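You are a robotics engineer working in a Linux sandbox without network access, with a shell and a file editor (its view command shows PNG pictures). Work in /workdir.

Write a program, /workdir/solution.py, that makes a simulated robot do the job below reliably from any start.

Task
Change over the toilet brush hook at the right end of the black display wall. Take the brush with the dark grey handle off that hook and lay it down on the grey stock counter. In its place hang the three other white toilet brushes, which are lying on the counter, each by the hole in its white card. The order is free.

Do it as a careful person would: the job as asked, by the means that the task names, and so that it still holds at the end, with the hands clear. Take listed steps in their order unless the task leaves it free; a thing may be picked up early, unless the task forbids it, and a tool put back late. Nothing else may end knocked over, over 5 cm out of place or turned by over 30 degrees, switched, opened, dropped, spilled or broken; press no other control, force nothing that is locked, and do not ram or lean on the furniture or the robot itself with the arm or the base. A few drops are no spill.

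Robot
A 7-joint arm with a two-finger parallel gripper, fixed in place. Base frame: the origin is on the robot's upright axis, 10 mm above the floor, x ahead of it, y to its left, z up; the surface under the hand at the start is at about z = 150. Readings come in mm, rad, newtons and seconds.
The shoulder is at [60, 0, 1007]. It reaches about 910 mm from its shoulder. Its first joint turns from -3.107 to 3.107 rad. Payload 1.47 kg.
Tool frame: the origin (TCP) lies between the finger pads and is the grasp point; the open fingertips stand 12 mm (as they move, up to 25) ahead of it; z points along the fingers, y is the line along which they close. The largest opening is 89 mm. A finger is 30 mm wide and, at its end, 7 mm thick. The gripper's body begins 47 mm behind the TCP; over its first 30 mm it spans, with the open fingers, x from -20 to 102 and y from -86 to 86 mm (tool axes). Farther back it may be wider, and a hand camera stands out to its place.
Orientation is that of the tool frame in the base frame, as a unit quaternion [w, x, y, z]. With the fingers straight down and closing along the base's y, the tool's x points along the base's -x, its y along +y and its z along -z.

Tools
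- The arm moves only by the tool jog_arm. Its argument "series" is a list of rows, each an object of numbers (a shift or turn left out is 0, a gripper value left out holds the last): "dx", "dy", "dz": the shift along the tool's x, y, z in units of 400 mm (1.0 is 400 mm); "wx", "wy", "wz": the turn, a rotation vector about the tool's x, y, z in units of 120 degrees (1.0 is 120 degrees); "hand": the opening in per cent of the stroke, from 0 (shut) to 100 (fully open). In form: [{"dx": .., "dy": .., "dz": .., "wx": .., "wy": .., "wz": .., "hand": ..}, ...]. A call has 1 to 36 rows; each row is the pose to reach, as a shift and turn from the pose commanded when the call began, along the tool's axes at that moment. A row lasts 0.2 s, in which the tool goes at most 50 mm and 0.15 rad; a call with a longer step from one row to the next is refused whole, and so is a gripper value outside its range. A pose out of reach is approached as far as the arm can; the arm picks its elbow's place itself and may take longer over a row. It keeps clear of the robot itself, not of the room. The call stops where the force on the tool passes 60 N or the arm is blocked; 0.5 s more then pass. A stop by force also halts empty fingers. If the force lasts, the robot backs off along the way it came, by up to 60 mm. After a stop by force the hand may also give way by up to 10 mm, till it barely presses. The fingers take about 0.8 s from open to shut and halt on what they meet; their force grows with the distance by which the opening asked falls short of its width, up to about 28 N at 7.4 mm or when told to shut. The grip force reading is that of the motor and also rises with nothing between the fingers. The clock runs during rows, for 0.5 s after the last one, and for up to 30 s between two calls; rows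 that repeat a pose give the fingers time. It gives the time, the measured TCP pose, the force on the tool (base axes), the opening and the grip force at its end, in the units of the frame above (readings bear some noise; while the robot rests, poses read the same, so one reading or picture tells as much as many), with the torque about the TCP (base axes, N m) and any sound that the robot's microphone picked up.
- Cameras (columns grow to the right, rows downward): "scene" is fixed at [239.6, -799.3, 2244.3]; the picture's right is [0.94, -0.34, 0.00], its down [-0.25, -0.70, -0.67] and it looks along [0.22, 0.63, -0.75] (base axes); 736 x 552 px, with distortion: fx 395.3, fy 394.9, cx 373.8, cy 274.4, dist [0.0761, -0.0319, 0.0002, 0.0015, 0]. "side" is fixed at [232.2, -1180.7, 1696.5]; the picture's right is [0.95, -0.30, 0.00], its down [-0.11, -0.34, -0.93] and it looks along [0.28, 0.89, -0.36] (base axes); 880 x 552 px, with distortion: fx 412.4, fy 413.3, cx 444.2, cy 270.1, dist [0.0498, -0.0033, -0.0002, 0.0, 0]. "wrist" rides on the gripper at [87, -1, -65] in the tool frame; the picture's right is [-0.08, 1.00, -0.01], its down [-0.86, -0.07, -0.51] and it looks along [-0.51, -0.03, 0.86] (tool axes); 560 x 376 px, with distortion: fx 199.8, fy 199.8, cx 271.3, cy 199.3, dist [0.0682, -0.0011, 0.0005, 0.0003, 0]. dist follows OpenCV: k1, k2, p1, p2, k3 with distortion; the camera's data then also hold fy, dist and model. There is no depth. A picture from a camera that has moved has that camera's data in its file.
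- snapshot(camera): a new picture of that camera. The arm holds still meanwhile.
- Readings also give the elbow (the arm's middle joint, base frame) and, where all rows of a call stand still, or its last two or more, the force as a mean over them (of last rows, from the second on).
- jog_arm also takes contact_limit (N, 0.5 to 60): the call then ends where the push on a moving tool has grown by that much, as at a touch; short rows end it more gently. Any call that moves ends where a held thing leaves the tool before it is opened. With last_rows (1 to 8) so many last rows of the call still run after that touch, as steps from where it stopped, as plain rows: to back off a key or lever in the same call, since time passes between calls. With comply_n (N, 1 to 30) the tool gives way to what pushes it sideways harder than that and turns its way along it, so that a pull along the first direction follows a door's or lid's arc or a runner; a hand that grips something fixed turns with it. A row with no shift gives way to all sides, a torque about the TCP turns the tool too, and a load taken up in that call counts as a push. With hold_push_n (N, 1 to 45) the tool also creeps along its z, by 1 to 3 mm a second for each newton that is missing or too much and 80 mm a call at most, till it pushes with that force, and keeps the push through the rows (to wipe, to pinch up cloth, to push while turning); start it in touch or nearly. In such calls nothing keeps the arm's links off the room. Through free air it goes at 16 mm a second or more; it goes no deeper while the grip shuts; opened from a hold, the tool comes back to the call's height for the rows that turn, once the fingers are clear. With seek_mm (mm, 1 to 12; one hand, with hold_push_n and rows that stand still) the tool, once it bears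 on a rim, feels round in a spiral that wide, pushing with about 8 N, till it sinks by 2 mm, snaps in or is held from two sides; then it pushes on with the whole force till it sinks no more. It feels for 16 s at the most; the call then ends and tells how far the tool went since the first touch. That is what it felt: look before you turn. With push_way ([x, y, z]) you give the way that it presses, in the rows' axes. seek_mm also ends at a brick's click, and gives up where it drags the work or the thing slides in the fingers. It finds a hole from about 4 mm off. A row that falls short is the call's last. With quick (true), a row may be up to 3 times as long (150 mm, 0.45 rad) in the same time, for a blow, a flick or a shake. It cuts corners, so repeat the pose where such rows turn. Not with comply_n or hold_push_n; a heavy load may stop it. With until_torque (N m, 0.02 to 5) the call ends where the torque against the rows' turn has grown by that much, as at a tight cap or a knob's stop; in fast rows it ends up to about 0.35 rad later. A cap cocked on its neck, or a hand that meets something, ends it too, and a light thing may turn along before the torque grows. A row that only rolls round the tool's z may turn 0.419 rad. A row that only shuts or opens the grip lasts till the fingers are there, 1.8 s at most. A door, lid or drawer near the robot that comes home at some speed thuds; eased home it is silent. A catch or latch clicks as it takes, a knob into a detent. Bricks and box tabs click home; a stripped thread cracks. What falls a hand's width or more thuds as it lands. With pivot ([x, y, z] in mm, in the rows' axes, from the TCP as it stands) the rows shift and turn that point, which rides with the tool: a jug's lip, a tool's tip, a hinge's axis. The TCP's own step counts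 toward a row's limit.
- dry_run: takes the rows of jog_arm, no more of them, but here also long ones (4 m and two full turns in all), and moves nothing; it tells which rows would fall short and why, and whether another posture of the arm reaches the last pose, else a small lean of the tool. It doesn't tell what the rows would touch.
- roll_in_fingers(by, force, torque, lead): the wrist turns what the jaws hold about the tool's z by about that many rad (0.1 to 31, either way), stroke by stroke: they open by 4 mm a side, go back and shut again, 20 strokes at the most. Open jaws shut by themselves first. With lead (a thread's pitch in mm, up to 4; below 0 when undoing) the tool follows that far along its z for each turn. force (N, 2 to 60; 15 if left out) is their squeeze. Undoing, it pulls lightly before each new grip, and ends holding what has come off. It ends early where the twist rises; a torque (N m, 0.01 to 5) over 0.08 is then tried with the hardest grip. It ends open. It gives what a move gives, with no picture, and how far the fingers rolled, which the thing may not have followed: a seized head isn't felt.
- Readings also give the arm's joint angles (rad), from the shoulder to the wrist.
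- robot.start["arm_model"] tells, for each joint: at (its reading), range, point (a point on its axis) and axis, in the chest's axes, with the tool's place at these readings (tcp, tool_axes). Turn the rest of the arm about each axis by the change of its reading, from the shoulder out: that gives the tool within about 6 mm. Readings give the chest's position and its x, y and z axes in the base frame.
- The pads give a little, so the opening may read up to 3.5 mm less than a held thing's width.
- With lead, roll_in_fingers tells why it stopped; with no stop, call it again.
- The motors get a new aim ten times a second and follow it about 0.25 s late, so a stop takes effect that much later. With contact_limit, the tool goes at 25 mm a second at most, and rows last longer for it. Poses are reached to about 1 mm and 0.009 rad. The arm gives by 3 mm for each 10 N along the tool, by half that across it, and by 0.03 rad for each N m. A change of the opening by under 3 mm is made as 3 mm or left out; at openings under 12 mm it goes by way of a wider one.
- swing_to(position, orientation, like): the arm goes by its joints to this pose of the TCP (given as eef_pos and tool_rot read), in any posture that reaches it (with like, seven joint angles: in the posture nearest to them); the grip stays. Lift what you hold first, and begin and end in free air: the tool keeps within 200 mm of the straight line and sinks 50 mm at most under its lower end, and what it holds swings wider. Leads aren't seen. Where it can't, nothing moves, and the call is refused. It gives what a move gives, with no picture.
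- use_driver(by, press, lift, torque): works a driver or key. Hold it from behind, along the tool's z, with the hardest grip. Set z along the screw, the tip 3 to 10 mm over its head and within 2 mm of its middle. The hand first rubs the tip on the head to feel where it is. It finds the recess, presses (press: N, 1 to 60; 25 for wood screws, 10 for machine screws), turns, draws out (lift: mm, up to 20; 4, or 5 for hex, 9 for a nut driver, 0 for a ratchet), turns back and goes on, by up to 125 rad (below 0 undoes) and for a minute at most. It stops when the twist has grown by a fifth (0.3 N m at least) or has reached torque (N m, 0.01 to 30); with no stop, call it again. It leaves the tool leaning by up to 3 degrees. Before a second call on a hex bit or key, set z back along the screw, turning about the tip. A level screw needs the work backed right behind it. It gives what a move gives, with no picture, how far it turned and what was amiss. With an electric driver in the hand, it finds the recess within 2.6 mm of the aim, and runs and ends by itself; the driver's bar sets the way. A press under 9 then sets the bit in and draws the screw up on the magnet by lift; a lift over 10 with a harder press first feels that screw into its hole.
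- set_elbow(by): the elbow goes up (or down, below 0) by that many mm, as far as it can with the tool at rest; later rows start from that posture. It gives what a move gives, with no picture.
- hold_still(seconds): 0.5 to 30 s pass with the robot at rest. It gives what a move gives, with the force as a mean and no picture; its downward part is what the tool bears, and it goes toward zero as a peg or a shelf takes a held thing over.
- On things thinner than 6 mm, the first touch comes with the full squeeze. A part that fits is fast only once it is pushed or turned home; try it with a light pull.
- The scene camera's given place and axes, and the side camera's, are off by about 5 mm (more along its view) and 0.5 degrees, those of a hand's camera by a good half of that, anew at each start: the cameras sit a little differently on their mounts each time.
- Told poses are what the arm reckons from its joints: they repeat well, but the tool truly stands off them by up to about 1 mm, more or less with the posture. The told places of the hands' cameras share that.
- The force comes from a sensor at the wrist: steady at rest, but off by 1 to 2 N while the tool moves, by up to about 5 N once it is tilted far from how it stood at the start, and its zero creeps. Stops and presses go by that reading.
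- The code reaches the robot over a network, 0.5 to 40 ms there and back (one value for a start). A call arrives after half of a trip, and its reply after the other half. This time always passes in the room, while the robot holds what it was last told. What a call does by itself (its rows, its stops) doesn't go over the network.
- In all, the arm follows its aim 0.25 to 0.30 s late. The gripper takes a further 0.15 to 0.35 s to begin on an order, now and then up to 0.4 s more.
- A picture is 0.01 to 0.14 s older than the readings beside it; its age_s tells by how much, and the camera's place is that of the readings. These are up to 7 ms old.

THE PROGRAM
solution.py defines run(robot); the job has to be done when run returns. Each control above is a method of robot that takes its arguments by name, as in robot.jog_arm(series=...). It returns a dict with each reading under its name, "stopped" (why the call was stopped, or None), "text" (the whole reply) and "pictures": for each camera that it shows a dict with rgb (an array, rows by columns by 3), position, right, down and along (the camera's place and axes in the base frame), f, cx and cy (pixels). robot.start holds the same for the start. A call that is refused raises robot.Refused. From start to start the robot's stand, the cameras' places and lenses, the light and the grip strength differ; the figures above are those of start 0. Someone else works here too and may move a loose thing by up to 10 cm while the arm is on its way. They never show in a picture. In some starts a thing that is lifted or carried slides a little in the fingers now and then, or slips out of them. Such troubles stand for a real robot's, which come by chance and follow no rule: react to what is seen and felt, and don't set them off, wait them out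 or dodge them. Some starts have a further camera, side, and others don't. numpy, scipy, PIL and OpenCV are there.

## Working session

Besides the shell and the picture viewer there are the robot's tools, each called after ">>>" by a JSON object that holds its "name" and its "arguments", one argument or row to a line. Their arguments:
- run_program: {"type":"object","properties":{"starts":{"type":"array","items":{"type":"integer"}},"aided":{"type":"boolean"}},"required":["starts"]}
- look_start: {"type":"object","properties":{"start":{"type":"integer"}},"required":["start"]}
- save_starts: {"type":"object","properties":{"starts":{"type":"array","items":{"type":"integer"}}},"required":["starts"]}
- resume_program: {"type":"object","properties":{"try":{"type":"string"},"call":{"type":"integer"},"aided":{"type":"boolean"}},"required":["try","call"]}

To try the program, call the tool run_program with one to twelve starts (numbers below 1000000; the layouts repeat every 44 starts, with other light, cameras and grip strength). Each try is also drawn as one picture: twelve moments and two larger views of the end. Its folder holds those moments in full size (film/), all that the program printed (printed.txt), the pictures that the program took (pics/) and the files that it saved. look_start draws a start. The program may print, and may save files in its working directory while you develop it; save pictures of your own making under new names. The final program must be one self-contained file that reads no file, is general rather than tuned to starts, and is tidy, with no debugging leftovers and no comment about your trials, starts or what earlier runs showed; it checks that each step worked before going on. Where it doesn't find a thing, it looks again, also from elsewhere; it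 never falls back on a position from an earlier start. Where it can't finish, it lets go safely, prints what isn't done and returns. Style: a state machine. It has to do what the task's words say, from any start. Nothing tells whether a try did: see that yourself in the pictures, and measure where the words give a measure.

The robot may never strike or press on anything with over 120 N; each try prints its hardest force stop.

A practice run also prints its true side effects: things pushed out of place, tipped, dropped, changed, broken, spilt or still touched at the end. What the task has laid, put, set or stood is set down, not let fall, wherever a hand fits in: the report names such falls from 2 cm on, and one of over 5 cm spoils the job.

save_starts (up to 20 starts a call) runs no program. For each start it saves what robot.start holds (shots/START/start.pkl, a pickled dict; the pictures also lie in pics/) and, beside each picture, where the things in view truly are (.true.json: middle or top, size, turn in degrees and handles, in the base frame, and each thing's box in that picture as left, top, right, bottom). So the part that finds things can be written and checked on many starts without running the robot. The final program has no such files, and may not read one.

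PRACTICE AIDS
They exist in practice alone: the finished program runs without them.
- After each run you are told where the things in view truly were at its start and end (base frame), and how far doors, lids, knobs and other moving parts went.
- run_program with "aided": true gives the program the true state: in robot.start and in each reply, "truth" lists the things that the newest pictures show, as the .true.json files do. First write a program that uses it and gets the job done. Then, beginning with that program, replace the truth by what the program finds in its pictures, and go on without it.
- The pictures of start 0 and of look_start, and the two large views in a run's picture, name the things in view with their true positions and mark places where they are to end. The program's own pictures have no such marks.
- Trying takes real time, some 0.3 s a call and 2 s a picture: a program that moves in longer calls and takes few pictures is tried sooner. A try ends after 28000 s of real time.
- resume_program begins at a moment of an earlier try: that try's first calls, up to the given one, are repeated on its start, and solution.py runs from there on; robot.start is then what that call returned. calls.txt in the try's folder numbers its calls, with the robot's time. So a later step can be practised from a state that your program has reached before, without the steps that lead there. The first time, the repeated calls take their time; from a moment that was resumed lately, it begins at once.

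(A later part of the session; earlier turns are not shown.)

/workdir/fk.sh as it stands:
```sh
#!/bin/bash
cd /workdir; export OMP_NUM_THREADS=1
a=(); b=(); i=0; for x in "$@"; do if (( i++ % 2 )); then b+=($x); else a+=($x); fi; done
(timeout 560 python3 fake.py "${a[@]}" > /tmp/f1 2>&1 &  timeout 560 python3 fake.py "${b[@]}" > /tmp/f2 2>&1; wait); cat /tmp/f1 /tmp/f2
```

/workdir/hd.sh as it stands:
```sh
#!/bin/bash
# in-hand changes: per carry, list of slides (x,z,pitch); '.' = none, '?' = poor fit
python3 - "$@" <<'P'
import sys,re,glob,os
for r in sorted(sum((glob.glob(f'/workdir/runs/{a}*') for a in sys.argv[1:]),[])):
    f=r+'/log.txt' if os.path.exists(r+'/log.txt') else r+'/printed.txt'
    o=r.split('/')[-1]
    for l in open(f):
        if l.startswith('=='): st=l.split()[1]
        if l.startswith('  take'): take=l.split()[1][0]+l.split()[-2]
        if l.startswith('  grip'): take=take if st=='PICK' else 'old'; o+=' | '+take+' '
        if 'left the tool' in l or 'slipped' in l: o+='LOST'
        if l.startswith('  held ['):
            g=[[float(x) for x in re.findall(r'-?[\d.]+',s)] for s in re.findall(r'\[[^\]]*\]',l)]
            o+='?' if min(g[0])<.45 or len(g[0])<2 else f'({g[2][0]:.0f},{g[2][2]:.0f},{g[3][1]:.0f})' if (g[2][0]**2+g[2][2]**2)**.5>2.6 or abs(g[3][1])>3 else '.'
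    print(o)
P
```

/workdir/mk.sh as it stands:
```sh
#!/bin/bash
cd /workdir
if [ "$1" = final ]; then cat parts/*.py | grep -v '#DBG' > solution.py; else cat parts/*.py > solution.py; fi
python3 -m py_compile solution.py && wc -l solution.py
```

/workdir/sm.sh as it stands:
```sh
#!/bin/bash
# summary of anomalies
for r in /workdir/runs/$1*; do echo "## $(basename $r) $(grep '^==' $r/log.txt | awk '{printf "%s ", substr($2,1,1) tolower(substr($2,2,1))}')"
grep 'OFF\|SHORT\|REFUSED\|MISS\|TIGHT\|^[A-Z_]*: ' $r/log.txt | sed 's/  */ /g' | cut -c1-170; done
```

```bash
cd /workdir && ./fk.sh $(seq 22 43) | grep -v "VIA 2 lack [0-9] " | cut -c1-150
```

```text
#22 hung 3 swing 12 jog 12 strain 4.4 calls 299 pics 80 path 72 vias 14 cpu 26 0/48/8 0/0/6 0/48/8 -20/-20/6 0/44/-2 [' 16.  0.', ' 16.  0.']
#24 hung 3 swing 4 jog 14 strain 6.1 calls 338 pics 80 path 83 vias 16 cpu 29 0/48/8 0/0/6 0/48/8 0/0/6 0/40/2 [' 16.  0.', ' 16.  0.']
     !swing clearance 4 SURVEY k 0 box 6 sphere 11 [-136.  -88. -364.] 4 call 1
#26 hung 3 swing 10 jog 12 strain 4.3 calls 308 pics 80 path 71 vias 13 cpu 22 0/48/12 0/0/6 0/48/12 -15/-15/6 0/44/-2 []
#28 hung 3 swing 12 jog 12 strain 0.9 calls 312 pics 80 path 81 vias 15 cpu 22 0/48/10 0/0/6 0/48/10 0/0/6 0/44/-2 [' 16.  0.', ' 16.  0.']
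#30 hung 3 swing 14 jog 14 strain 4.2 calls 317 pics 80 path 74 vias 14 cpu 22 0/48/6 0/0/6 0/48/6 0/0/6 0/40/0 [' 16.  0.', ' 16.  0.']
#32 hung 3 swing 11 jog 12 strain 4.4 calls 300 pics 80 path 72 vias 15 cpu 23 0/48/8 0/0/6 0/48/8 -20/-20/6 0/44/-2 [' 16.  0.', ' 16.  0.']
#34 hung 3 swing 13 jog 13 strain 4.0 calls 311 pics 80 path 77 vias 13 cpu 19 0/48/20 0/0/6 0/48/20 0/0/6 0/48/2 [' 16.  0.']
#36 hung 3 swing 14 jog 14 strain 3.8 calls 296 pics 80 path 73 vias 16 cpu 23 0/48/22 0/0/6 0/48/22 -15/-15/6 0/48/4 [' 16.  0.']
#38 hung 3 swing 14 jog 14 strain 2.2 calls 339 pics 80 path 90 vias 17 cpu 28 0/48/18 0/0/6 0/48/18 0/0/6 0/44/8 []
#40 hung 3 swing 12 jog 14 strain 0.6 calls 321 pics 80 path 87 vias 19 cpu 24 0/48/2 0/0/6 0/48/2 0/0/6 0/40/-2 [' 16.  0.', ' 16.  0.']
     VIA 2 lack 31 off 1.34 [13. 52.] [ 0.44 -0.54  0.3   2.38 -2.48  1.32  2.37] [-1.61 -0.52  0.6   1.91  0.02  1.33  0.67]
#42 hung 3 swing 14 jog 14 strain 4.3 calls 294 pics 80 path 74 vias 12 cpu 18 0/48/0 0/0/6 0/48/0 -5/-5/6 0/40/-2 [' 16.  0.', ' 16.  0.']
#23 hung 3 swing 12 jog 12 strain 3.5 calls 297 pics 80 path 73 vias 13 cpu 23 0/48/10 0/0/6 0/48/10 -5/-5/6 0/44/-2 [' 16.  0.', ' 16.  0.']
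#25 hung 3 swing 14 jog 14 strain 2.3 calls 312 pics 80 path 81 vias 15 cpu 24 0/40/0 0/0/6 0/40/0 0/0/6 0/40/-2 []
#27 hung 3 swing 14 jog 14 strain 4.4 calls 302 pics 80 path 72 vias 13 cpu 22 0/40/-2 0/0/6 0/40/-2 -10/-10/6 0/40/-2 []
#29 hung 3 swing 14 jog 14 strain 3.4 calls 307 pics 80 path 70 vias 13 cpu 21 0/40/-2 0/0/6 0/40/-2 -15/-15/6 0/40/-2 []
#31 hung 3 swing 12 jog 12 strain 1.9 calls 287 pics 80 path 76 vias 12 cpu 27 0/48/6 0/0/6 0/48/6 0/0/6 0/44/-2 [' 13. 10.']
#33 hung 3 swing 11 jog 14 strain 4.0 calls 292 pics 80 path 76 vias 13 cpu 20 0/44/4 0/0/6 0/44/4 0/0/6 0/40/-2 []
#35 hung 3 swing 14 jog 14 strain 3.7 calls 302 pics 80 path 72 vias 17 cpu 24 0/40/-2 0/0/6 0/40/-2 -10/-10/6 0/40/-2 []
     VIA 2 lack 15 off 1.57 [15. 59.] [-0.02 -0.43  0.    2.26 -2.51  1.21  2.3 ] [-1.62 -0.41  0.    2.05  1.81  1.77 -1.59]
#37 hung 3 swing -3 jog -3 strain 1.2 calls 337 pics 80 path 85 vias 23 cpu 28 0/48/12 0/0/6 0/48/12 0/0/6 0/44/-2 []
       TIGHT jog -3 [-0.74 -0.43  0.    2.48  1.17  0.67 -1.59] None
     !swing clearance -3 HANG k 0 box 2 sphere 18 [ 160. -558. -569.] 22 call 116
     !swing clearance 2 HANG k 0 box 2 sphere 18 [ 166. -551. -542.] 16 call 117
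     !swing clearance 9 HANG k 0 box 2 sphere 18 [ 160. -564. -531.] 22 call 118
     !swing clearance 9 CHECK_HOOK k 8 box 6 sphere 14 [-167.  -57. -229.] 9 call 303
#39 hung 3 swing 14 jog 14 strain 4.2 calls 295 pics 80 path 75 vias 15 cpu 21 0/44/8 0/0/6 0/44/8 -5/-5/6 0/40/-2 []
#41 hung 3 swing 10 jog 12 strain 3.3 calls 291 pics 80 path 78 vias 12 cpu 19 0/48/8 0/0/6 0/48/8 -5/-5/6 0/44/-2 [' 16.  0.', ' 16.  0.']
#43 hung 3 swing 14 jog 14 strain 3.5 calls 293 pics 80 path 74 vias 13 cpu 19 0/44/10 0/0/6 0/44/10 -5/-5/6 0/40/-2 []
```

```bash
cd /workdir && cp -r parts parts_043 && ./mk.sh
```

```text
1473 solution.py
```

>>> {"name": "run_program", "arguments": {
  "starts": [214,6,224,257,258,225,239,252,237,256,230,226]
}}

```text
start 214: the program ran to its end; ended at 687 s after 493 calls; force stops 0; side effects: none; picture: runs/043_start214/film.png
truly, at the start (base frame, mm): rim brush middle [398.0, 259.0, 1449.0], turned -85.0 degrees; orange-handled curved toilet brush middle [457.0, -446.0, 916.0], turned 95.0 degrees; brush hook top [505.0, 285.0, 1653.0], turned -85.0 degrees; orange-handled curved toilet brush middle [508.0, -270.0, 915.0], turned 95.0 degrees; brown-handled curved toilet brush middle [389.0, -360.0, 914.0], turned -85.0 degrees
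truly, at the end (base frame, mm): rim brush middle [500.0, -579.0, 918.0], turned -75.0 degrees; orange-handled curved toilet brush middle [443.0, 277.0, 1434.0], turned -85.0 degrees; brush hook top [505.0, 285.0, 1653.0], turned -85.0 degrees; orange-handled curved toilet brush middle [496.0, 287.0, 1434.0], turned 96.0 degrees; brown-handled curved toilet brush middle [402.0, 278.0, 1434.0], turned 95.0 degrees; light switch rocker middle [791.0, -442.0, 1236.0], turned to 7.0 degrees (shut -7.0, open 7.0)
truly, parts that move: light switch rocker turns from -7 (shut) to 7 (open) degrees: 7 at the start, 7 to 7 on the way, 7 at the end; top stock counter drawer slides from 0 (shut) to 475 (open) mm: 0 at the start, 0 to 0 on the way, 0 at the end; brush ticket holder turns from 0 (shut) to 80 (open) degrees: 11.3 at the start, 11.3 to 11.3 on the way, 11.3 at the end; squeegee ticket holder turns from 0 (shut) to 120 (open) degrees: 0 at the start, 0 to 0 on the way, 0 at the end; second squeegee ticket holder turns from 0 (shut) to 120 (open) degrees: 0 at the start, 0 to 0 on the way, 0 at the end; second stock counter drawer slides from 0 (shut) to 475 (open) mm: 0 at the start, 0 to 0 on the way, 0 at the end
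HANG: the card cannot be brought before the hook
Done: the hook is changed over.

start 6: the program ran to its end; ended at 562 s after 389 calls; force stops 0; side effects: none; picture: runs/043_start6/film.png
truly, at the start (base frame, mm): rim brush middle [162.0, 543.0, 1456.0], turned -41.0 degrees; stock counter worktop top [1024.0, -163.0, 910.0], turned -41.0 degrees; orange-handled curved toilet brush middle [679.0, 43.0, 923.0], turned 139.0 degrees; brush hook top [221.0, 636.0, 1659.0], turned -41.0 degrees; orange-handled curved toilet brush middle [609.0, 239.0, 921.0], turned 139.0 degrees; brown-handled curved toilet brush middle [623.0, 115.0, 921.0], turned -41.0 degrees
truly, at the end (base frame, mm): rim brush middle [837.0, -11.0, 925.0], turned -46.0 degrees; stock counter worktop top [1024.0, -163.0, 910.0], turned -41.0 degrees; orange-handled curved toilet brush middle [153.0, 553.0, 1440.0], turned -40.0 degrees; brush hook top [221.0, 636.0, 1659.0], turned -41.0 degrees; orange-handled curved toilet brush middle [214.0, 632.0, 1440.0], turned 139.0 degrees; brown-handled curved toilet brush middle [185.0, 599.0, 1440.0], turned 140.0 degrees; light switch rocker middle [932.0, 311.0, 1243.0], turned to 7.0 degrees (shut -7.0, open 7.0)
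truly, parts that move: light switch rocker turns from -7 (shut) to 7 (open) degrees: 7 at the start, 7 to 7 on the way, 7 at the end; top stock counter drawer slides from 0 (shut) to 475 (open) mm: 0 at the start, 0 to 0 on the way, 0 at the end; brush ticket holder turns from 0 (shut) to 80 (open) degrees: 0 at the start, 0 to 0 on the way, 0 at the end; squeegee ticket holder turns from 0 (shut) to 120 (open) degrees: 0 at the start, 0 to 0 on the way, 0 at the end; mop ticket holder turns from 0 (shut) to 120 (open) degrees: 0 at the start, 0 to 0 on the way, 0 at the end; second squeegee ticket holder turns from 0 (shut) to 120 (open) degrees: 0 at the start, 0 to 0 on the way, 0 at the end; second stock counter drawer slides from 0 (shut) to 475 (open) mm: 0 at the start, 0 to 0 on the way, 0 at the end; third stock counter drawer slides from 0 (shut) to 475 (open) mm: 0 at the start, 0 to 0 on the way, 0 at the end
Done: the hook is changed over.

start 224: the program ran to its end; ended at 603 s after 413 calls; force stops 0; side effects: none; picture: runs/043_start224/film.png
truly, at the start (base frame, mm): rim brush middle [389.0, 248.0, 1461.0], turned -84.0 degrees; orange-handled curved toilet brush middle [453.0, -455.0, 928.0], turned 96.0 degrees; brush hook top [496.0, 276.0, 1664.0], turned -84.0 degrees; orange-handled curved toilet brush middle [503.0, -279.0, 927.0], turned 95.0 degrees; brown-handled curved toilet brush middle [384.0, -370.0, 926.0], turned -84.0 degrees
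truly, at the end (base frame, mm): rim brush middle [489.0, -644.0, 930.0], turned -85.0 degrees; orange-handled curved toilet brush middle [396.0, 263.0, 1446.0], turned -85.0 degrees; brush hook top [496.0, 276.0, 1664.0], turned -84.0 degrees; orange-handled curved toilet brush middle [484.0, 277.0, 1446.0], turned 95.0 degrees; brown-handled curved toilet brush middle [449.0, 273.0, 1446.0], turned 95.0 degrees; light switch rocker middle [787.0, -449.0, 1248.0], turned to 7.0 degrees (shut -7.0, open 7.0)
truly, parts that move: light switch rocker turns from -7 (shut) to 7 (open) degrees: 7 at the start, 7 to 7 on the way, 7 at the end; brush ticket holder turns from 0 (shut) to 80 (open) degrees: 0 at the start, 0 to 0 on the way, 0 at the end; squeegee ticket holder turns from 0 (shut) to 120 (open) degrees: 0 at the start, 0 to 0 on the way, 0 at the end; second squeegee ticket holder turns from 0 (shut) to 120 (open) degrees: 0 at the start, 0 to 0 on the way, 0 at the end; mop ticket holder turns from 0 (shut) to 120 (open) degrees: 0 at the start, 0 to 0 on the way, 0 at the end
Done: the hook is changed over.

start 257: the program ran to its end; ended at 605 s after 435 calls; force stops 0; side effects: none; picture: runs/043_start257/film.png
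truly, at the start (base frame, mm): rim brush middle [433.0, 293.0, 1459.0], turned -88.0 degrees; orange-handled curved toilet brush middle [413.0, -426.0, 926.0], turned 91.0 degrees; brush hook top [542.0, 312.0, 1662.0], turned -88.0 degrees; orange-handled curved toilet brush middle [510.0, -242.0, 924.0], turned 91.0 degrees; brown-handled curved toilet brush middle [429.0, -336.0, 924.0], turned -88.0 degrees
truly, at the end (base frame, mm): rim brush middle [467.0, -545.0, 928.0], turned -89.0 degrees; orange-handled curved toilet brush middle [439.0, 306.0, 1443.0], turned -87.0 degrees; brush hook top [542.0, 312.0, 1662.0], turned -88.0 degrees; orange-handled curved toilet brush middle [533.0, 315.0, 1443.0], turned 92.0 degrees; brown-handled curved toilet brush middle [485.0, 313.0, 1443.0], turned 92.0 degrees; light switch rocker middle [782.0, -431.0, 1246.0], turned to 7.0 degrees (shut -7.0, open 7.0)
truly, parts that move: light switch rocker turns from -7 (shut) to 7 (open) degrees: 7 at the start, 7 to 7 on the way, 7 at the end; top stock counter drawer slides from 0 (shut) to 475 (open) mm: 0 at the start, 0 to 0 on the way, 0 at the end; second stock counter drawer slides from 0 (shut) to 475 (open) mm: 0 at the start, 0 to 0 on the way, 0 at the end; brush ticket holder turns from 0 (shut) to 80 (open) degrees: 0 at the start, 0 to 0 on the way, 0 at the end; squeegee ticket holder turns from 0 (shut) to 120 (open) degrees: -0.4 at the start, -0.4 to -0.4 on the way, -0.4 at the end; second squeegee ticket holder turns from 0 (shut) to 120 (open) degrees: 0 at the start, 0 to 0 on the way, 0 at the end; mop ticket holder turns from 0 (shut) to 120 (open) degrees: 0 at the start, 0 to 0 on the way, 0 at the end; third stock counter drawer slides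 from 0 (shut) to 475 (open) mm: 0 at the start, 0 to 0 on the way, 0 at the end
Done: the hook is changed over.

start 258: the program ran to its end; ended at 520 s after 372 calls; force stops 0; side effects: none; picture: runs/043_start258/film.png
truly, at the start (base frame, mm): rim brush middle [398.0, 259.0, 1449.0], turned -85.0 degrees; stock counter worktop top [529.0, -847.0, 903.0], turned -85.0 degrees; orange-handled curved toilet brush middle [457.0, -446.0, 916.0], turned 95.0 degrees; brush hook top [505.0, 285.0, 1653.0], turned -85.0 degrees; orange-handled curved toilet brush middle [508.0, -270.0, 915.0], turned 95.0 degrees; brown-handled curved toilet brush middle [389.0, -360.0, 914.0], turned -85.0 degrees
truly, at the end (base frame, mm): rim brush middle [499.0, -607.0, 918.0], turned -86.0 degrees; stock counter worktop top [529.0, -847.0, 903.0], turned -85.0 degrees; orange-handled curved toilet brush middle [405.0, 274.0, 1434.0], turned -84.0 degrees; brush hook top [505.0, 285.0, 1653.0], turned -85.0 degrees; orange-handled curved toilet brush middle [498.0, 287.0, 1434.0], turned 95.0 degrees; brown-handled curved toilet brush middle [450.0, 283.0, 1434.0], turned 95.0 degrees; light switch rocker middle [791.0, -442.0, 1236.0], turned to 7.0 degrees (shut -7.0, open 7.0)
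truly, parts that move: light switch rocker turns from -7 (shut) to 7 (open) degrees: 7 at the start, 7 to 7 on the way, 7 at the end; top stock counter drawer slides from 0 (shut) to 475 (open) mm: 0 at the start, 0 to 0 on the way, 0 at the end; brush ticket holder turns from 0 (shut) to 80 (open) degrees: 11.3 at the start, 11.3 to 11.3 on the way, 11.3 at the end; squeegee ticket holder turns from 0 (shut) to 120 (open) degrees: 0 at the start, 0 to 0 on the way, 0 at the end; second squeegee ticket holder turns from 0 (shut) to 120 (open) degrees: 0 at the start, 0 to 0 on the way, 0 at the end; second stock counter drawer slides from 0 (shut) to 475 (open) mm: 0 at the start, 0 to 0 on the way, 0 at the end
Done: the hook is changed over.

start 225: the program ran to its end; ended at 568 s after 410 calls; force stops 0; side effects: none; picture: runs/043_start225/film.png
truly, at the start (base frame, mm): rim brush middle [558.0, -243.0, 1447.0], turned -139.0 degrees; stock counter worktop top [-266.0, -993.0, 901.0], turned -139.0 degrees; orange-handled curved toilet brush middle [-12.0, -682.0, 913.0], turned 41.0 degrees; brush hook top [641.0, -316.0, 1650.0], turned -139.0 degrees; orange-handled curved toilet brush middle [191.0, -641.0, 912.0], turned 41.0 degrees; brown-handled curved toilet brush middle [67.0, -637.0, 912.0], turned -139.0 degrees
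truly, at the end (base frame, mm): rim brush middle [-76.0, -836.0, 915.0], turned -125.0 degrees; stock counter worktop top [-266.0, -993.0, 901.0], turned -139.0 degrees; orange-handled curved toilet brush middle [572.0, -239.0, 1431.0], turned -139.0 degrees; brush hook top [641.0, -316.0, 1650.0], turned -139.0 degrees; orange-handled curved toilet brush middle [631.0, -300.0, 1431.0], turned 42.0 degrees; brown-handled curved toilet brush middle [610.0, -275.0, 1431.0], turned 40.0 degrees; light switch rocker middle [216.0, -971.0, 1233.0], turned to 7.0 degrees (shut -7.0, open 7.0)
truly, parts that move: light switch rocker turns from -7 (shut) to 7 (open) degrees: 7 at the start, 7 to 7 on the way, 7 at the end; top stock counter drawer slides from 0 (shut) to 475 (open) mm: 0 at the start, 0 to 0 on the way, 0 at the end; brush ticket holder turns from 0 (shut) to 80 (open) degrees: 8.4 at the start, 8.4 to 8.4 on the way, 8.4 at the end; squeegee ticket holder turns from 0 (shut) to 120 (open) degrees: 0 at the start, 0 to 0 on the way, 0 at the end; second squeegee ticket holder turns from 0 (shut) to 120 (open) degrees: 0 at the start, 0 to 0 on the way, 0 at the end; mop ticket holder turns from 0 (shut) to 120 (open) degrees: 0 at the start, 0 to 0 on the way, 0 at the end; second stock counter drawer slides from 0 (shut) to 475 (open) mm: 0 at the start, 0 to 0 on the way, 0 at the end; third stock counter drawer slides from 0 (shut) to 475 (open) mm: 0 at the start, 0 to 0 on the way, 0 at the end
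Done: the hook is changed over.

start 239: the program ran to its end; ended at 535 s after 401 calls; force stops 0; side effects: none; picture: runs/043_start239/film.png
truly, at the start (base frame, mm): rim brush middle [560.0, -134.0, 1459.0], turned -130.0 degrees; orange-handled curved toilet brush middle [101.0, -673.0, 926.0], turned 50.0 degrees; brush hook top [653.0, -193.0, 1662.0], turned -130.0 degrees; orange-handled curved toilet brush middle [261.0, -586.0, 925.0], turned 50.0 degrees; brown-handled curved toilet brush middle [114.0, -564.0, 924.0], turned -130.0 degrees
truly, at the end (base frame, mm): rim brush middle [-7.0, -807.0, 928.0], turned -145.0 degrees; orange-handled curved toilet brush middle [566.0, -123.0, 1444.0], turned -131.0 degrees; brush hook top [653.0, -193.0, 1662.0], turned -130.0 degrees; orange-handled curved toilet brush middle [628.0, -167.0, 1444.0], turned 52.0 degrees; brown-handled curved toilet brush middle [610.0, -153.0, 1443.0], turned 49.0 degrees; light switch rocker middle [338.0, -908.0, 1246.0], turned to 7.0 degrees (shut -7.0, open 7.0)
truly, parts that move: top stock counter drawer slides from 0 (shut) to 475 (open) mm: 0 at the start, 0 to 0 on the way, 0 at the end; light switch rocker turns from -7 (shut) to 7 (open) degrees: 7 at the start, 7 to 7 on the way, 7 at the end; brush ticket holder turns from 0 (shut) to 80 (open) degrees: 0 at the start, 0 to 0 on the way, 0 at the end; squeegee ticket holder turns from 0 (shut) to 120 (open) degrees: 0 at the start, 0 to 0 on the way, 0 at the end; second squeegee ticket holder turns from 0 (shut) to 120 (open) degrees: 0 at the start, 0 to 0 on the way, 0 at the end; second stock counter drawer slides from 0 (shut) to 475 (open) mm: 0 at the start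, 0 to 0 on the way, 0 at the end
Done: the hook is changed over.

start 252: the program ran to its end; ended at 526 s after 377 calls; force stops 0; side effects: none; picture: runs/043_start252/film.png
truly, at the start (base frame, mm): rim brush middle [552.0, -234.0, 1447.0], turned -138.0 degrees; stock counter worktop top [-254.0, -1003.0, 901.0], turned -138.0 degrees; orange-handled curved toilet brush middle [24.0, -705.0, 914.0], turned 42.0 degrees; brush hook top [637.0, -304.0, 1651.0], turned -138.0 degrees; orange-handled curved toilet brush middle [195.0, -640.0, 913.0], turned 42.0 degrees; brown-handled curved toilet brush middle [52.0, -599.0, 912.0], turned -138.0 degrees
truly, at the end (base frame, mm): rim brush middle [-23.0, -818.0, 916.0], turned -133.0 degrees; stock counter worktop top [-254.0, -1003.0, 901.0], turned -138.0 degrees; orange-handled curved toilet brush middle [562.0, -225.0, 1432.0], turned -138.0 degrees; brush hook top [637.0, -304.0, 1651.0], turned -138.0 degrees; orange-handled curved toilet brush middle [636.0, -300.0, 1432.0], turned 42.0 degrees; brown-handled curved toilet brush middle [597.0, -255.0, 1432.0], turned 43.0 degrees; light switch rocker middle [228.0, -969.0, 1234.0], turned to 7.0 degrees (shut -7.0, open 7.0)
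truly, parts that move: light switch rocker turns from -7 (shut) to 7 (open) degrees: 7 at the start, 7 to 7 on the way, 7 at the end; top stock counter drawer slides from 0 (shut) to 475 (open) mm: 0 at the start, 0 to 0 on the way, 0 at the end; brush ticket holder turns from 0 (shut) to 80 (open) degrees: 0 at the start, 0 to 0 on the way, 0 at the end; squeegee ticket holder turns from 0 (shut) to 120 (open) degrees: 0 at the start, 0 to 0 on the way, 0 at the end; second squeegee ticket holder turns from 0 (shut) to 120 (open) degrees: 0 at the start, 0 to 0 on the way, 0 at the end; second stock counter drawer slides from 0 (shut) to 475 (open) mm: 0 at the start, 0 to 0 on the way, 0 at the end
Done: the hook is changed over.

start 237: the program ran to its end; ended at 532 s after 410 calls; force stops 0; side effects: none; picture: runs/043_start237/film.png
truly, at the start (base frame, mm): rim brush middle [518.0, -116.0, 1452.0], turned -134.0 degrees; stock counter worktop top [-228.0, -942.0, 905.0], turned -134.0 degrees; orange-handled curved toilet brush middle [26.0, -624.0, 918.0], turned 46.0 degrees; brush hook top [608.0, -179.0, 1655.0], turned -134.0 degrees; orange-handled curved toilet brush middle [193.0, -547.0, 917.0], turned 46.0 degrees; brown-handled curved toilet brush middle [46.0, -517.0, 916.0], turned -134.0 degrees
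truly, at the end (base frame, mm): rim brush middle [-56.0, -739.0, 920.0], turned -135.0 degrees; stock counter worktop top [-228.0, -942.0, 905.0], turned -134.0 degrees; orange-handled curved toilet brush middle [529.0, -108.0, 1436.0], turned -134.0 degrees; brush hook top [608.0, -179.0, 1655.0], turned -134.0 degrees; orange-handled curved toilet brush middle [603.0, -170.0, 1436.0], turned 47.0 degrees; brown-handled curved toilet brush middle [568.0, -137.0, 1436.0], turned 46.0 degrees; light switch rocker middle [249.0, -873.0, 1238.0], turned to 7.0 degrees (shut -7.0, open 7.0)
truly, parts that move: light switch rocker turns from -7 (shut) to 7 (open) degrees: 7 at the start, 7 to 7 on the way, 7 at the end; top stock counter drawer slides from 0 (shut) to 475 (open) mm: 0 at the start, 0 to 0 on the way, 0 at the end; brush ticket holder turns from 0 (shut) to 80 (open) degrees: 8.7 at the start, 8.7 to 8.7 on the way, 8.7 at the end; squeegee ticket holder turns from 0 (shut) to 120 (open) degrees: 0 at the start, 0 to 0 on the way, 0 at the end; second squeegee ticket holder turns from 0 (shut) to 120 (open) degrees: 0 at the start, 0 to 0 on the way, 0 at the end; second stock counter drawer slides from 0 (shut) to 475 (open) mm: 0 at the start, 0 to 0 on the way, 0 at the end
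Done: the hook is changed over.

start 256: the program ran to its end; ended at 595 s after 452 calls; force stops 0; side effects: none; picture: runs/043_start256/film.png
truly, at the start (base frame, mm): rim brush middle [575.0, -140.0, 1458.0], turned -131.0 degrees; stock counter worktop top [-132.0, -1000.0, 912.0], turned -131.0 degrees; orange-handled curved toilet brush middle [108.0, -670.0, 925.0], turned 49.0 degrees; brush hook top [668.0, -199.0, 1661.0], turned -131.0 degrees; orange-handled curved toilet brush middle [270.0, -586.0, 923.0], turned 49.0 degrees; brown-handled curved toilet brush middle [123.0, -562.0, 923.0], turned -131.0 degrees
truly, at the end (base frame, mm): rim brush middle [25.0, -788.0, 927.0], turned -121.0 degrees; stock counter worktop top [-132.0, -1000.0, 912.0], turned -131.0 degrees; orange-handled curved toilet brush middle [583.0, -128.0, 1442.0], turned -131.0 degrees; brush hook top [668.0, -199.0, 1661.0], turned -131.0 degrees; orange-handled curved toilet brush middle [664.0, -191.0, 1442.0], turned 49.0 degrees; brown-handled curved toilet brush middle [633.0, -165.0, 1442.0], turned 48.0 degrees; light switch rocker middle [342.0, -909.0, 1245.0], turned to 7.0 degrees (shut -7.0, open 7.0)
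truly, parts that move: light switch rocker turns from -7 (shut) to 7 (open) degrees: 7 at the start, 7 to 7 on the way, 7 at the end; top stock counter drawer slides from 0 (shut) to 475 (open) mm: 0 at the start, 0 to 0 on the way, 0 at the end; brush ticket holder turns from 0 (shut) to 80 (open) degrees: 9.2 at the start, 9.2 to 9.2 on the way, 9.2 at the end; squeegee ticket holder turns from 0 (shut) to 120 (open) degrees: 0 at the start, 0 to 0 on the way, 0 at the end; second squeegee ticket holder turns from 0 (shut) to 120 (open) degrees: 0 at the start, 0 to 0 on the way, 0 at the end; second stock counter drawer slides from 0 (shut) to 475 (open) mm: 0 at the start, 0 to 0 on the way, 0 at the end
LAY_DOWN: the brush has shifted in the fingers, and its place is out of reach
LAY_DOWN: the brush has shifted in the fingers, and its place is out of reach
LAY_DOWN: the brush does not come to rest on the counter's top
Done: the hook is changed over.

start 230: the program ran to its end; ended at 580 s after 427 calls; force stops 0; side effects: none; picture: runs/043_start230/film.png
truly, at the start (base frame, mm): rim brush middle [465.0, 148.0, 1464.0], turned -97.0 degrees; stock counter worktop top [362.0, -961.0, 918.0], turned -97.0 degrees; orange-handled curved toilet brush middle [376.0, -553.0, 931.0], turned 83.0 degrees; brush hook top [575.0, 151.0, 1667.0], turned -97.0 degrees; orange-handled curved toilet brush middle [463.0, -392.0, 929.0], turned 83.0 degrees; brown-handled curved toilet brush middle [327.0, -455.0, 929.0], turned -97.0 degrees
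truly, at the end (base frame, mm): rim brush middle [376.0, -682.0, 933.0], turned -97.0 degrees; stock counter worktop top [362.0, -961.0, 918.0], turned -97.0 degrees; orange-handled curved toilet brush middle [471.0, 162.0, 1448.0], turned -99.0 degrees; brush hook top [575.0, 151.0, 1667.0], turned -97.0 degrees; orange-handled curved toilet brush middle [567.0, 155.0, 1448.0], turned 83.0 degrees; brown-handled curved toilet brush middle [522.0, 160.0, 1448.0], turned 83.0 degrees; light switch rocker middle [703.0, -619.0, 1251.0], turned to 7.0 degrees (shut -7.0, open 7.0)
truly, parts that move: top stock counter drawer slides from 0 (shut) to 475 (open) mm: 0 at the start, 0 to 0 on the way, 0 at the end; light switch rocker turns from -7 (shut) to 7 (open) degrees: 7 at the start, 7 to 7 on the way, 7 at the end; brush ticket holder turns from 0 (shut) to 80 (open) degrees: 0 at the start, 0 to 0 on the way, 0 at the end; squeegee ticket holder turns from 0 (shut) to 120 (open) degrees: 0 at the start, 0 to 0 on the way, 0 at the end; second squeegee ticket holder turns from 0 (shut) to 120 (open) degrees: 0 at the start, 0 to 0 on the way, 0 at the end; second stock counter drawer slides from 0 (shut) to 475 (open) mm: 0 at the start, 0 to 0 on the way, 0 at the end
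Done: the hook is changed over.

start 226: the program ran to its end; ended at 525 s after 369 calls; force stops 0; side effects: none; picture: runs/043_start226/film.png
truly, at the start (base frame, mm): rim brush middle [162.0, 543.0, 1456.0], turned -41.0 degrees; stock counter worktop top [1024.0, -163.0, 910.0], turned -41.0 degrees; orange-handled curved toilet brush middle [679.0, 43.0, 923.0], turned 139.0 degrees; brush hook top [221.0, 636.0, 1659.0], turned -41.0 degrees; orange-handled curved toilet brush middle [609.0, 239.0, 921.0], turned 139.0 degrees; brown-handled curved toilet brush middle [623.0, 115.0, 921.0], turned -41.0 degrees
truly, at the end (base frame, mm): rim brush middle [828.0, 21.0, 925.0], turned -36.0 degrees; orange-handled curved toilet brush middle [156.0, 556.0, 1440.0], turned -41.0 degrees; brush hook top [221.0, 636.0, 1659.0], turned -41.0 degrees; orange-handled curved toilet brush middle [213.0, 631.0, 1440.0], turned 139.0 degrees; brown-handled curved toilet brush middle [185.0, 599.0, 1440.0], turned 139.0 degrees; light switch rocker middle [932.0, 311.0, 1243.0], turned to 7.0 degrees (shut -7.0, open 7.0)
truly, parts that move: light switch rocker turns from -7 (shut) to 7 (open) degrees: 7 at the start, 7 to 7 on the way, 7 at the end; top stock counter drawer slides from 0 (shut) to 475 (open) mm: 0 at the start, 0 to 0 on the way, 0 at the end; brush ticket holder turns from 0 (shut) to 80 (open) degrees: 0 at the start, 0 to 0 on the way, 0 at the end; squeegee ticket holder turns from 0 (shut) to 120 (open) degrees: 0 at the start, 0 to 0 on the way, 0 at the end; mop ticket holder turns from 0 (shut) to 120 (open) degrees: 0 at the start, 0 to 0 on the way, 0 at the end; second stock counter drawer slides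 from 0 (shut) to 475 (open) mm: 0 at the start, 0 to 0 on the way, 0 at the end; third stock counter drawer slides from 0 (shut) to 475 (open) mm: 0 at the start, 0 to 0 on the way, 0 at the end
Done: the hook is changed over.
```

```bash
cd /workdir && ./sm.sh 043 && ./hd.sh 043
```

```text
## 043_start214 Su Fi Un La Me Pi Ha Pi La Pi Ha Pi La Pi Ha La Me Pi Ha Ch Ch 
REFUSED [ 0.81 -0.9 0.12 2.4 -1.76 1.49 1.44] [ 1.03 -0.99 0.3 2.59 -1.94 1.54 1.63]
HANG: the card cannot be brought before the hook
## 043_start224 Su Fi Un La Me Pi Ha Pi La Pi Ha Pi La Pi Ha Ch Ch 
 OFF [ 1.8 -1.06 -0.39 1.71 -2.42 1.19 1.3 ] [-1.26 0.44 0.03 -0.12 0.61 -0.81 0.51]
## 043_start225 Su Fi Un La Me Pi Ha Pi La Pi Ha Pi La Pi Ha Ch Ch 
 OFF [-1.42 -0.03 0. 1.57 -0.37 1.38 1.04] [ 0.33 0. -0.32 -0.01 -0.01 0.01 0.01]
 OFF [-1.42 -0.03 0. 1.57 -0.37 1.38 1.04] [ 0.38 -0. -0.37 0. -0.02 0. 0.01]
 OFF [-1.38 -0.01 -0.28 1.89 0.73 0.73 -1.04] [-0.51 0. 0.51 -0. 0.01 0.01 -0. ]
 MISS None
## 043_start226 Su Fi Un La Me Pi Ha Pi La Pi Ha Pi La Pi Ha Ch Ch 
 OFF [ 2.75 -1.01 -0.6 2.53 -2.68 1.71 1.54] [-0.4 0.18 0.23 -0.03 0.21 -0.19 0.24]
 TIGHT jog -14 [ 2.34 0.33 -1.03 1.69 -2.52 1.17 2.67] None
 TIGHT jog -14 [ 2.34 0.33 -1.03 1.7 -2.52 1.18 2.67] None
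 TIGHT jog -14 [ 2.34 0.33 -1.03 1.7 -2.52 1.18 2.68] None
 TIGHT jog -14 [ 2.34 0.33 -1.03 1.7 -2.52 1.18 2.68] None
 OFF [ 2.77 -1.01 -0.6 2.53 -2.68 1.71 1.52] [-0.43 0.19 0.24 -0.04 0.23 -0.2 0.26]
 OFF [ 2.81 -1.12 -0.6 2.58 -2.71 1.69 1.5 ] [-0.43 0.2 0.22 -0.04 0.23 -0.21 0.28]
## 043_start230 Su Fi Un La Me Pi Ha Pi La Pi Ha Pi La Pi Ha Ch Ch 
 OFF [-0.99 -0.01 0. 1.77 -0.01 1.37 -1.04] [ 0.34 0. -0.34 -0. -0. -0. 0. ]
## 043_start237 Su Fi Un La Me Pi Ha Pi La Pi Ha Pi La Pi Ha Ch Ch 
## 043_start239 Su Fi Un La Me Pi Ha Ch Pi La Pi Ha Pi La Pi Ha Ch Ch 
 OFF [-1.67 -0.05 0. 1.86 0.68 1.02 -1.26] [ 0.33 -0. -0.31 -0. -0.02 -0.01 0.02]
 OFF [-1.25 -0.01 -0.36 1.69 0.4 1.15 -0.85] [-0.42 0. 0.42 -0. 0. 0. -0. ]
 OFF [-1.11 -0. -0.51 1.56 0.15 1.23 -0.55] [-0.55 -0. 0.55 0.01 0. -0. -0.01]
 OFF [-0.97 0. -0.65 1.43 -0.09 1.32 -0.26] [-0.68 0. 0.68 -0. -0. 0.01 0.01]
## 043_start252 Su Fi Un La Me Pi Ha Pi La Pi Ha Pi La Pi Ha Ch Ch 
 OFF [-1.41 -0.03 0. 1.57 -0.37 1.38 1.03] [ 0.33 -0. -0.32 -0. -0.01 0. 0.01]
 OFF [-1.41 -0.03 0. 1.57 -0.37 1.38 1.03] [ 0.42 -0.01 -0.41 0. -0.02 -0. 0.02]
 OFF [-1.49 0. -0.07 1.94 0.78 0.67 -1.18] [-0.35 0. 0.35 -0.01 -0.01 0.01 0.01]
 TIGHT jog 4 [-0.1 0.21 -0.32 1.72 -2.78 1.32 2.68] None
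 TIGHT jog 4 [-0.1 0.21 -0.32 1.72 -2.78 1.32 2.68] None
 TIGHT jog 4 [-0.1 0.21 -0.32 1.73 -2.78 1.32 2.68] None
 TIGHT jog 4 [-0.1 0.21 -0.32 1.73 -2.78 1.33 2.68] None
 TIGHT jog 4 [-0.1 0.21 -0.32 1.73 -2.78 1.33 2.68] None
 TIGHT jog 5 [-0.1 0.21 -0.32 1.73 -2.78 1.33 2.68] None
## 043_start256 Su Fi Un La Me Pi Ha Pi La Pi Ha Pi La La La La Pi Ha Ch Ch 
 OFF [-0.9 -0.02 -0.55 1.45 -0.04 1.26 0.41] [-0.33 -0. 0.33 0. 0. -0.01 -0.01]
 OFF [-0.76 -0. -0.64 1.31 -0.26 1.3 0.86] [-0.43 -0. 0.43 0. 0. -0. 0. ]
LAY_DOWN: the brush has shifted in the fingers, and its place is out of reach
 OFF [-1.52 0. 0. 1.51 -0.44 1.19 0.84] [ 0.32 -0. -0.32 0. 0. -0. 0. ]
LAY_DOWN: the brush has shifted in the fingers, and its place is out of reach
LAY_DOWN: the brush does not come to rest on the counter's top
 OFF [-0.5 0. -0.8 1.35 -0.68 1.57 0.62] [-0.31 -0. 0.32 0. -0.01 0. 0. ]
## 043_start257 Su Fi Un La Me Pi Ha Pi La Pi Ha Pi La Pi Ha Ch Ch 
 OFF [ 0.47 -0.93 -0.84 1.91 -1.8 1.6 0.63] [-0.3 0.25 0.01 -0. 0.24 -0.3 0.03]
REFUSED [ 1.12 -0.76 -0.24 2.28 -1.97 1.81 1.25] [ 1.57 -0.69 0. 2.47 -2.12 1.99 1.53]
 MISS None
 MISS None
 MISS stopped in row 16: the force on the tool changed by as much as was asked; the commanded pose now lies on the row's line, as far along as the tool got
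## 043_start258 Su Fi Un La Me Pi Ha Pi Ha Pi La Pi Ha Ch Ch 
## 043_start6 Su Fi Un La Me Pi Ha Pi La Pi Ha Pi La Pi Ha Ch Ch 
 OFF [ 2.79 -1.03 -0.6 2.55 -2.67 1.75 1.5 ] [-0.4 0.18 0.22 -0.03 0.21 -0.19 0.25]
 TIGHT jog -9 [ 2.34 0.31 -1.01 1.71 -2.51 1.18 2.65] None
 TIGHT jog -10 [ 2.34 0.31 -1.01 1.71 -2.51 1.18 2.65] None
 TIGHT jog -10 [ 2.34 0.32 -1.01 1.71 -2.51 1.18 2.65] None
 TIGHT jog -10 [ 2.34 0.32 -1.01 1.71 -2.51 1.18 2.65] None
 TIGHT jog -11 [ 2.34 0.32 -1.01 1.71 -2.51 1.19 2.65] None
 TIGHT jog -9 [ 2.34 0.31 -1.01 1.72 -2.51 1.19 2.65] None
 OFF [ 2.81 -1. -0.6 2.53 -2.65 1.81 1.48] [-0.44 0.19 0.26 -0.04 0.25 -0.22 0.26]
 TIGHT 2 [ 2.37 -0.8 -0.34 2.49 -2.4 1.6 1.74]
 MISS None
043_start214 | old ???? | T0/48/14 .(-3,3,-7)... | F0/0/6 ??? | F0/44/-2 .(-12,3,-3)... | T0/0/6 ??? | T0/48/14 (3,-2,1)????? | T0/48/14 .(-2,3,-6)...
043_start224 | old ???? | T0/44/4 (-0,-3,-2)??... | T0/0/6 ??? | T0/44/4 (2,-4,-1)??(-2,-6,-1).. | F0/0/6 ??? | F0/40/-2 .(-2,2,2)(0,-3,-2)(-0,-4,-2).
043_start225 | old ???? | T0/48/10 .(-2,6,-1)... | T0/0/6 ??? | T0/48/10 .(-6,5,-2)... | F-15/-15/6 ??? | F0/44/-2 (-1,-1,-4)(-0,3,1)..(-24,-6,4)(23,1,-1)(1,4,2).
043_start226 | old ???? | T0/44/6 .(-1,4,2)... | T0/0/6 ??? | T0/44/6 .(-1,5,2)... | F0/0/6 ??? | F0/44/-2 (3,-2,-0)(-1,3,1)..?
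043_start230 | old ????? | T0/40/0 .(-9,2,-4)(-3,-0,-0).. | T0/0/6 ??? | T0/40/0 .(-1,4,2)... | F0/0/6 ??? | F0/40/-2 (3,-2,-1)(-1,4,1)?.?
043_start237 | old ???? | T0/48/12 .(-0,3,1)... | T0/0/6 ??? | T0/48/12 .(-4,3,0)... | F0/0/6 ??? | F0/44/2 .(-6,2,-1)...
043_start239 | old ???? | T0/48/10 (1,-4,0)?(-3,0,0).. | T0/0/6 ??? | T0/48/10 (2,-4,-0)??(-4,-6,-0).(-1,4,2) | F-15/-15/6 ??? | F0/44/-2 (-0,-3,-2)(-7,4,-1)...
043_start252 | old ???? | T0/48/18 (1,-3,-0)(-2,6,2)... | T0/0/6 ??? | T0/48/18 (-0,-3,-1)(-2,7,3)(0,4,2).(-1,4,2) | F-20/-20/6 ??? | F0/48/2 (2,-4,-2)(-0,8,3)...
043_start256 | old ???? | T0/48/8 (2,-5,-1)(-1,6,3)... | T0/0/6 ??? | T0/48/8 (2,-4,-1)(-1,5,2)(0,-6,-3)(0,-3,-2). | F-10/-10/6 ????????? | F0/44/-2 (3,-6,-3)(-0,7,3)...
043_start257 | old ???? | T0/48/6 .(-4,3,-2)... | T0/0/6 ??? | T0/48/6 .(-1,4,2)... | F0/0/6 ??? | F0/44/-2 .(-1,4,-2)(4,-4,-1)(-2,-4,-3)(0,-3,-1).......
043_start258 | old ???(4,-2,-5) | T0/44/-2 (2,-4,-2)(-2,5,2)... | T0/35/2 (2,-4,-2)?... | F0/0/6 ..?? | F0/44/-2 (2,-4,-1)(-1,4,1)???
043_start6 | old ????? | T0/44/-2 .(-2,4,2)... | T0/0/6 ??? | T0/44/-2 .(-1,5,2)(1,-3,-1).? | F0/0/6 ??? | F0/44/-2 ..(-2,3,0).(-3,-0,-2)(4,-0,2)(-3,0,-1)(3,-0,2)
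```

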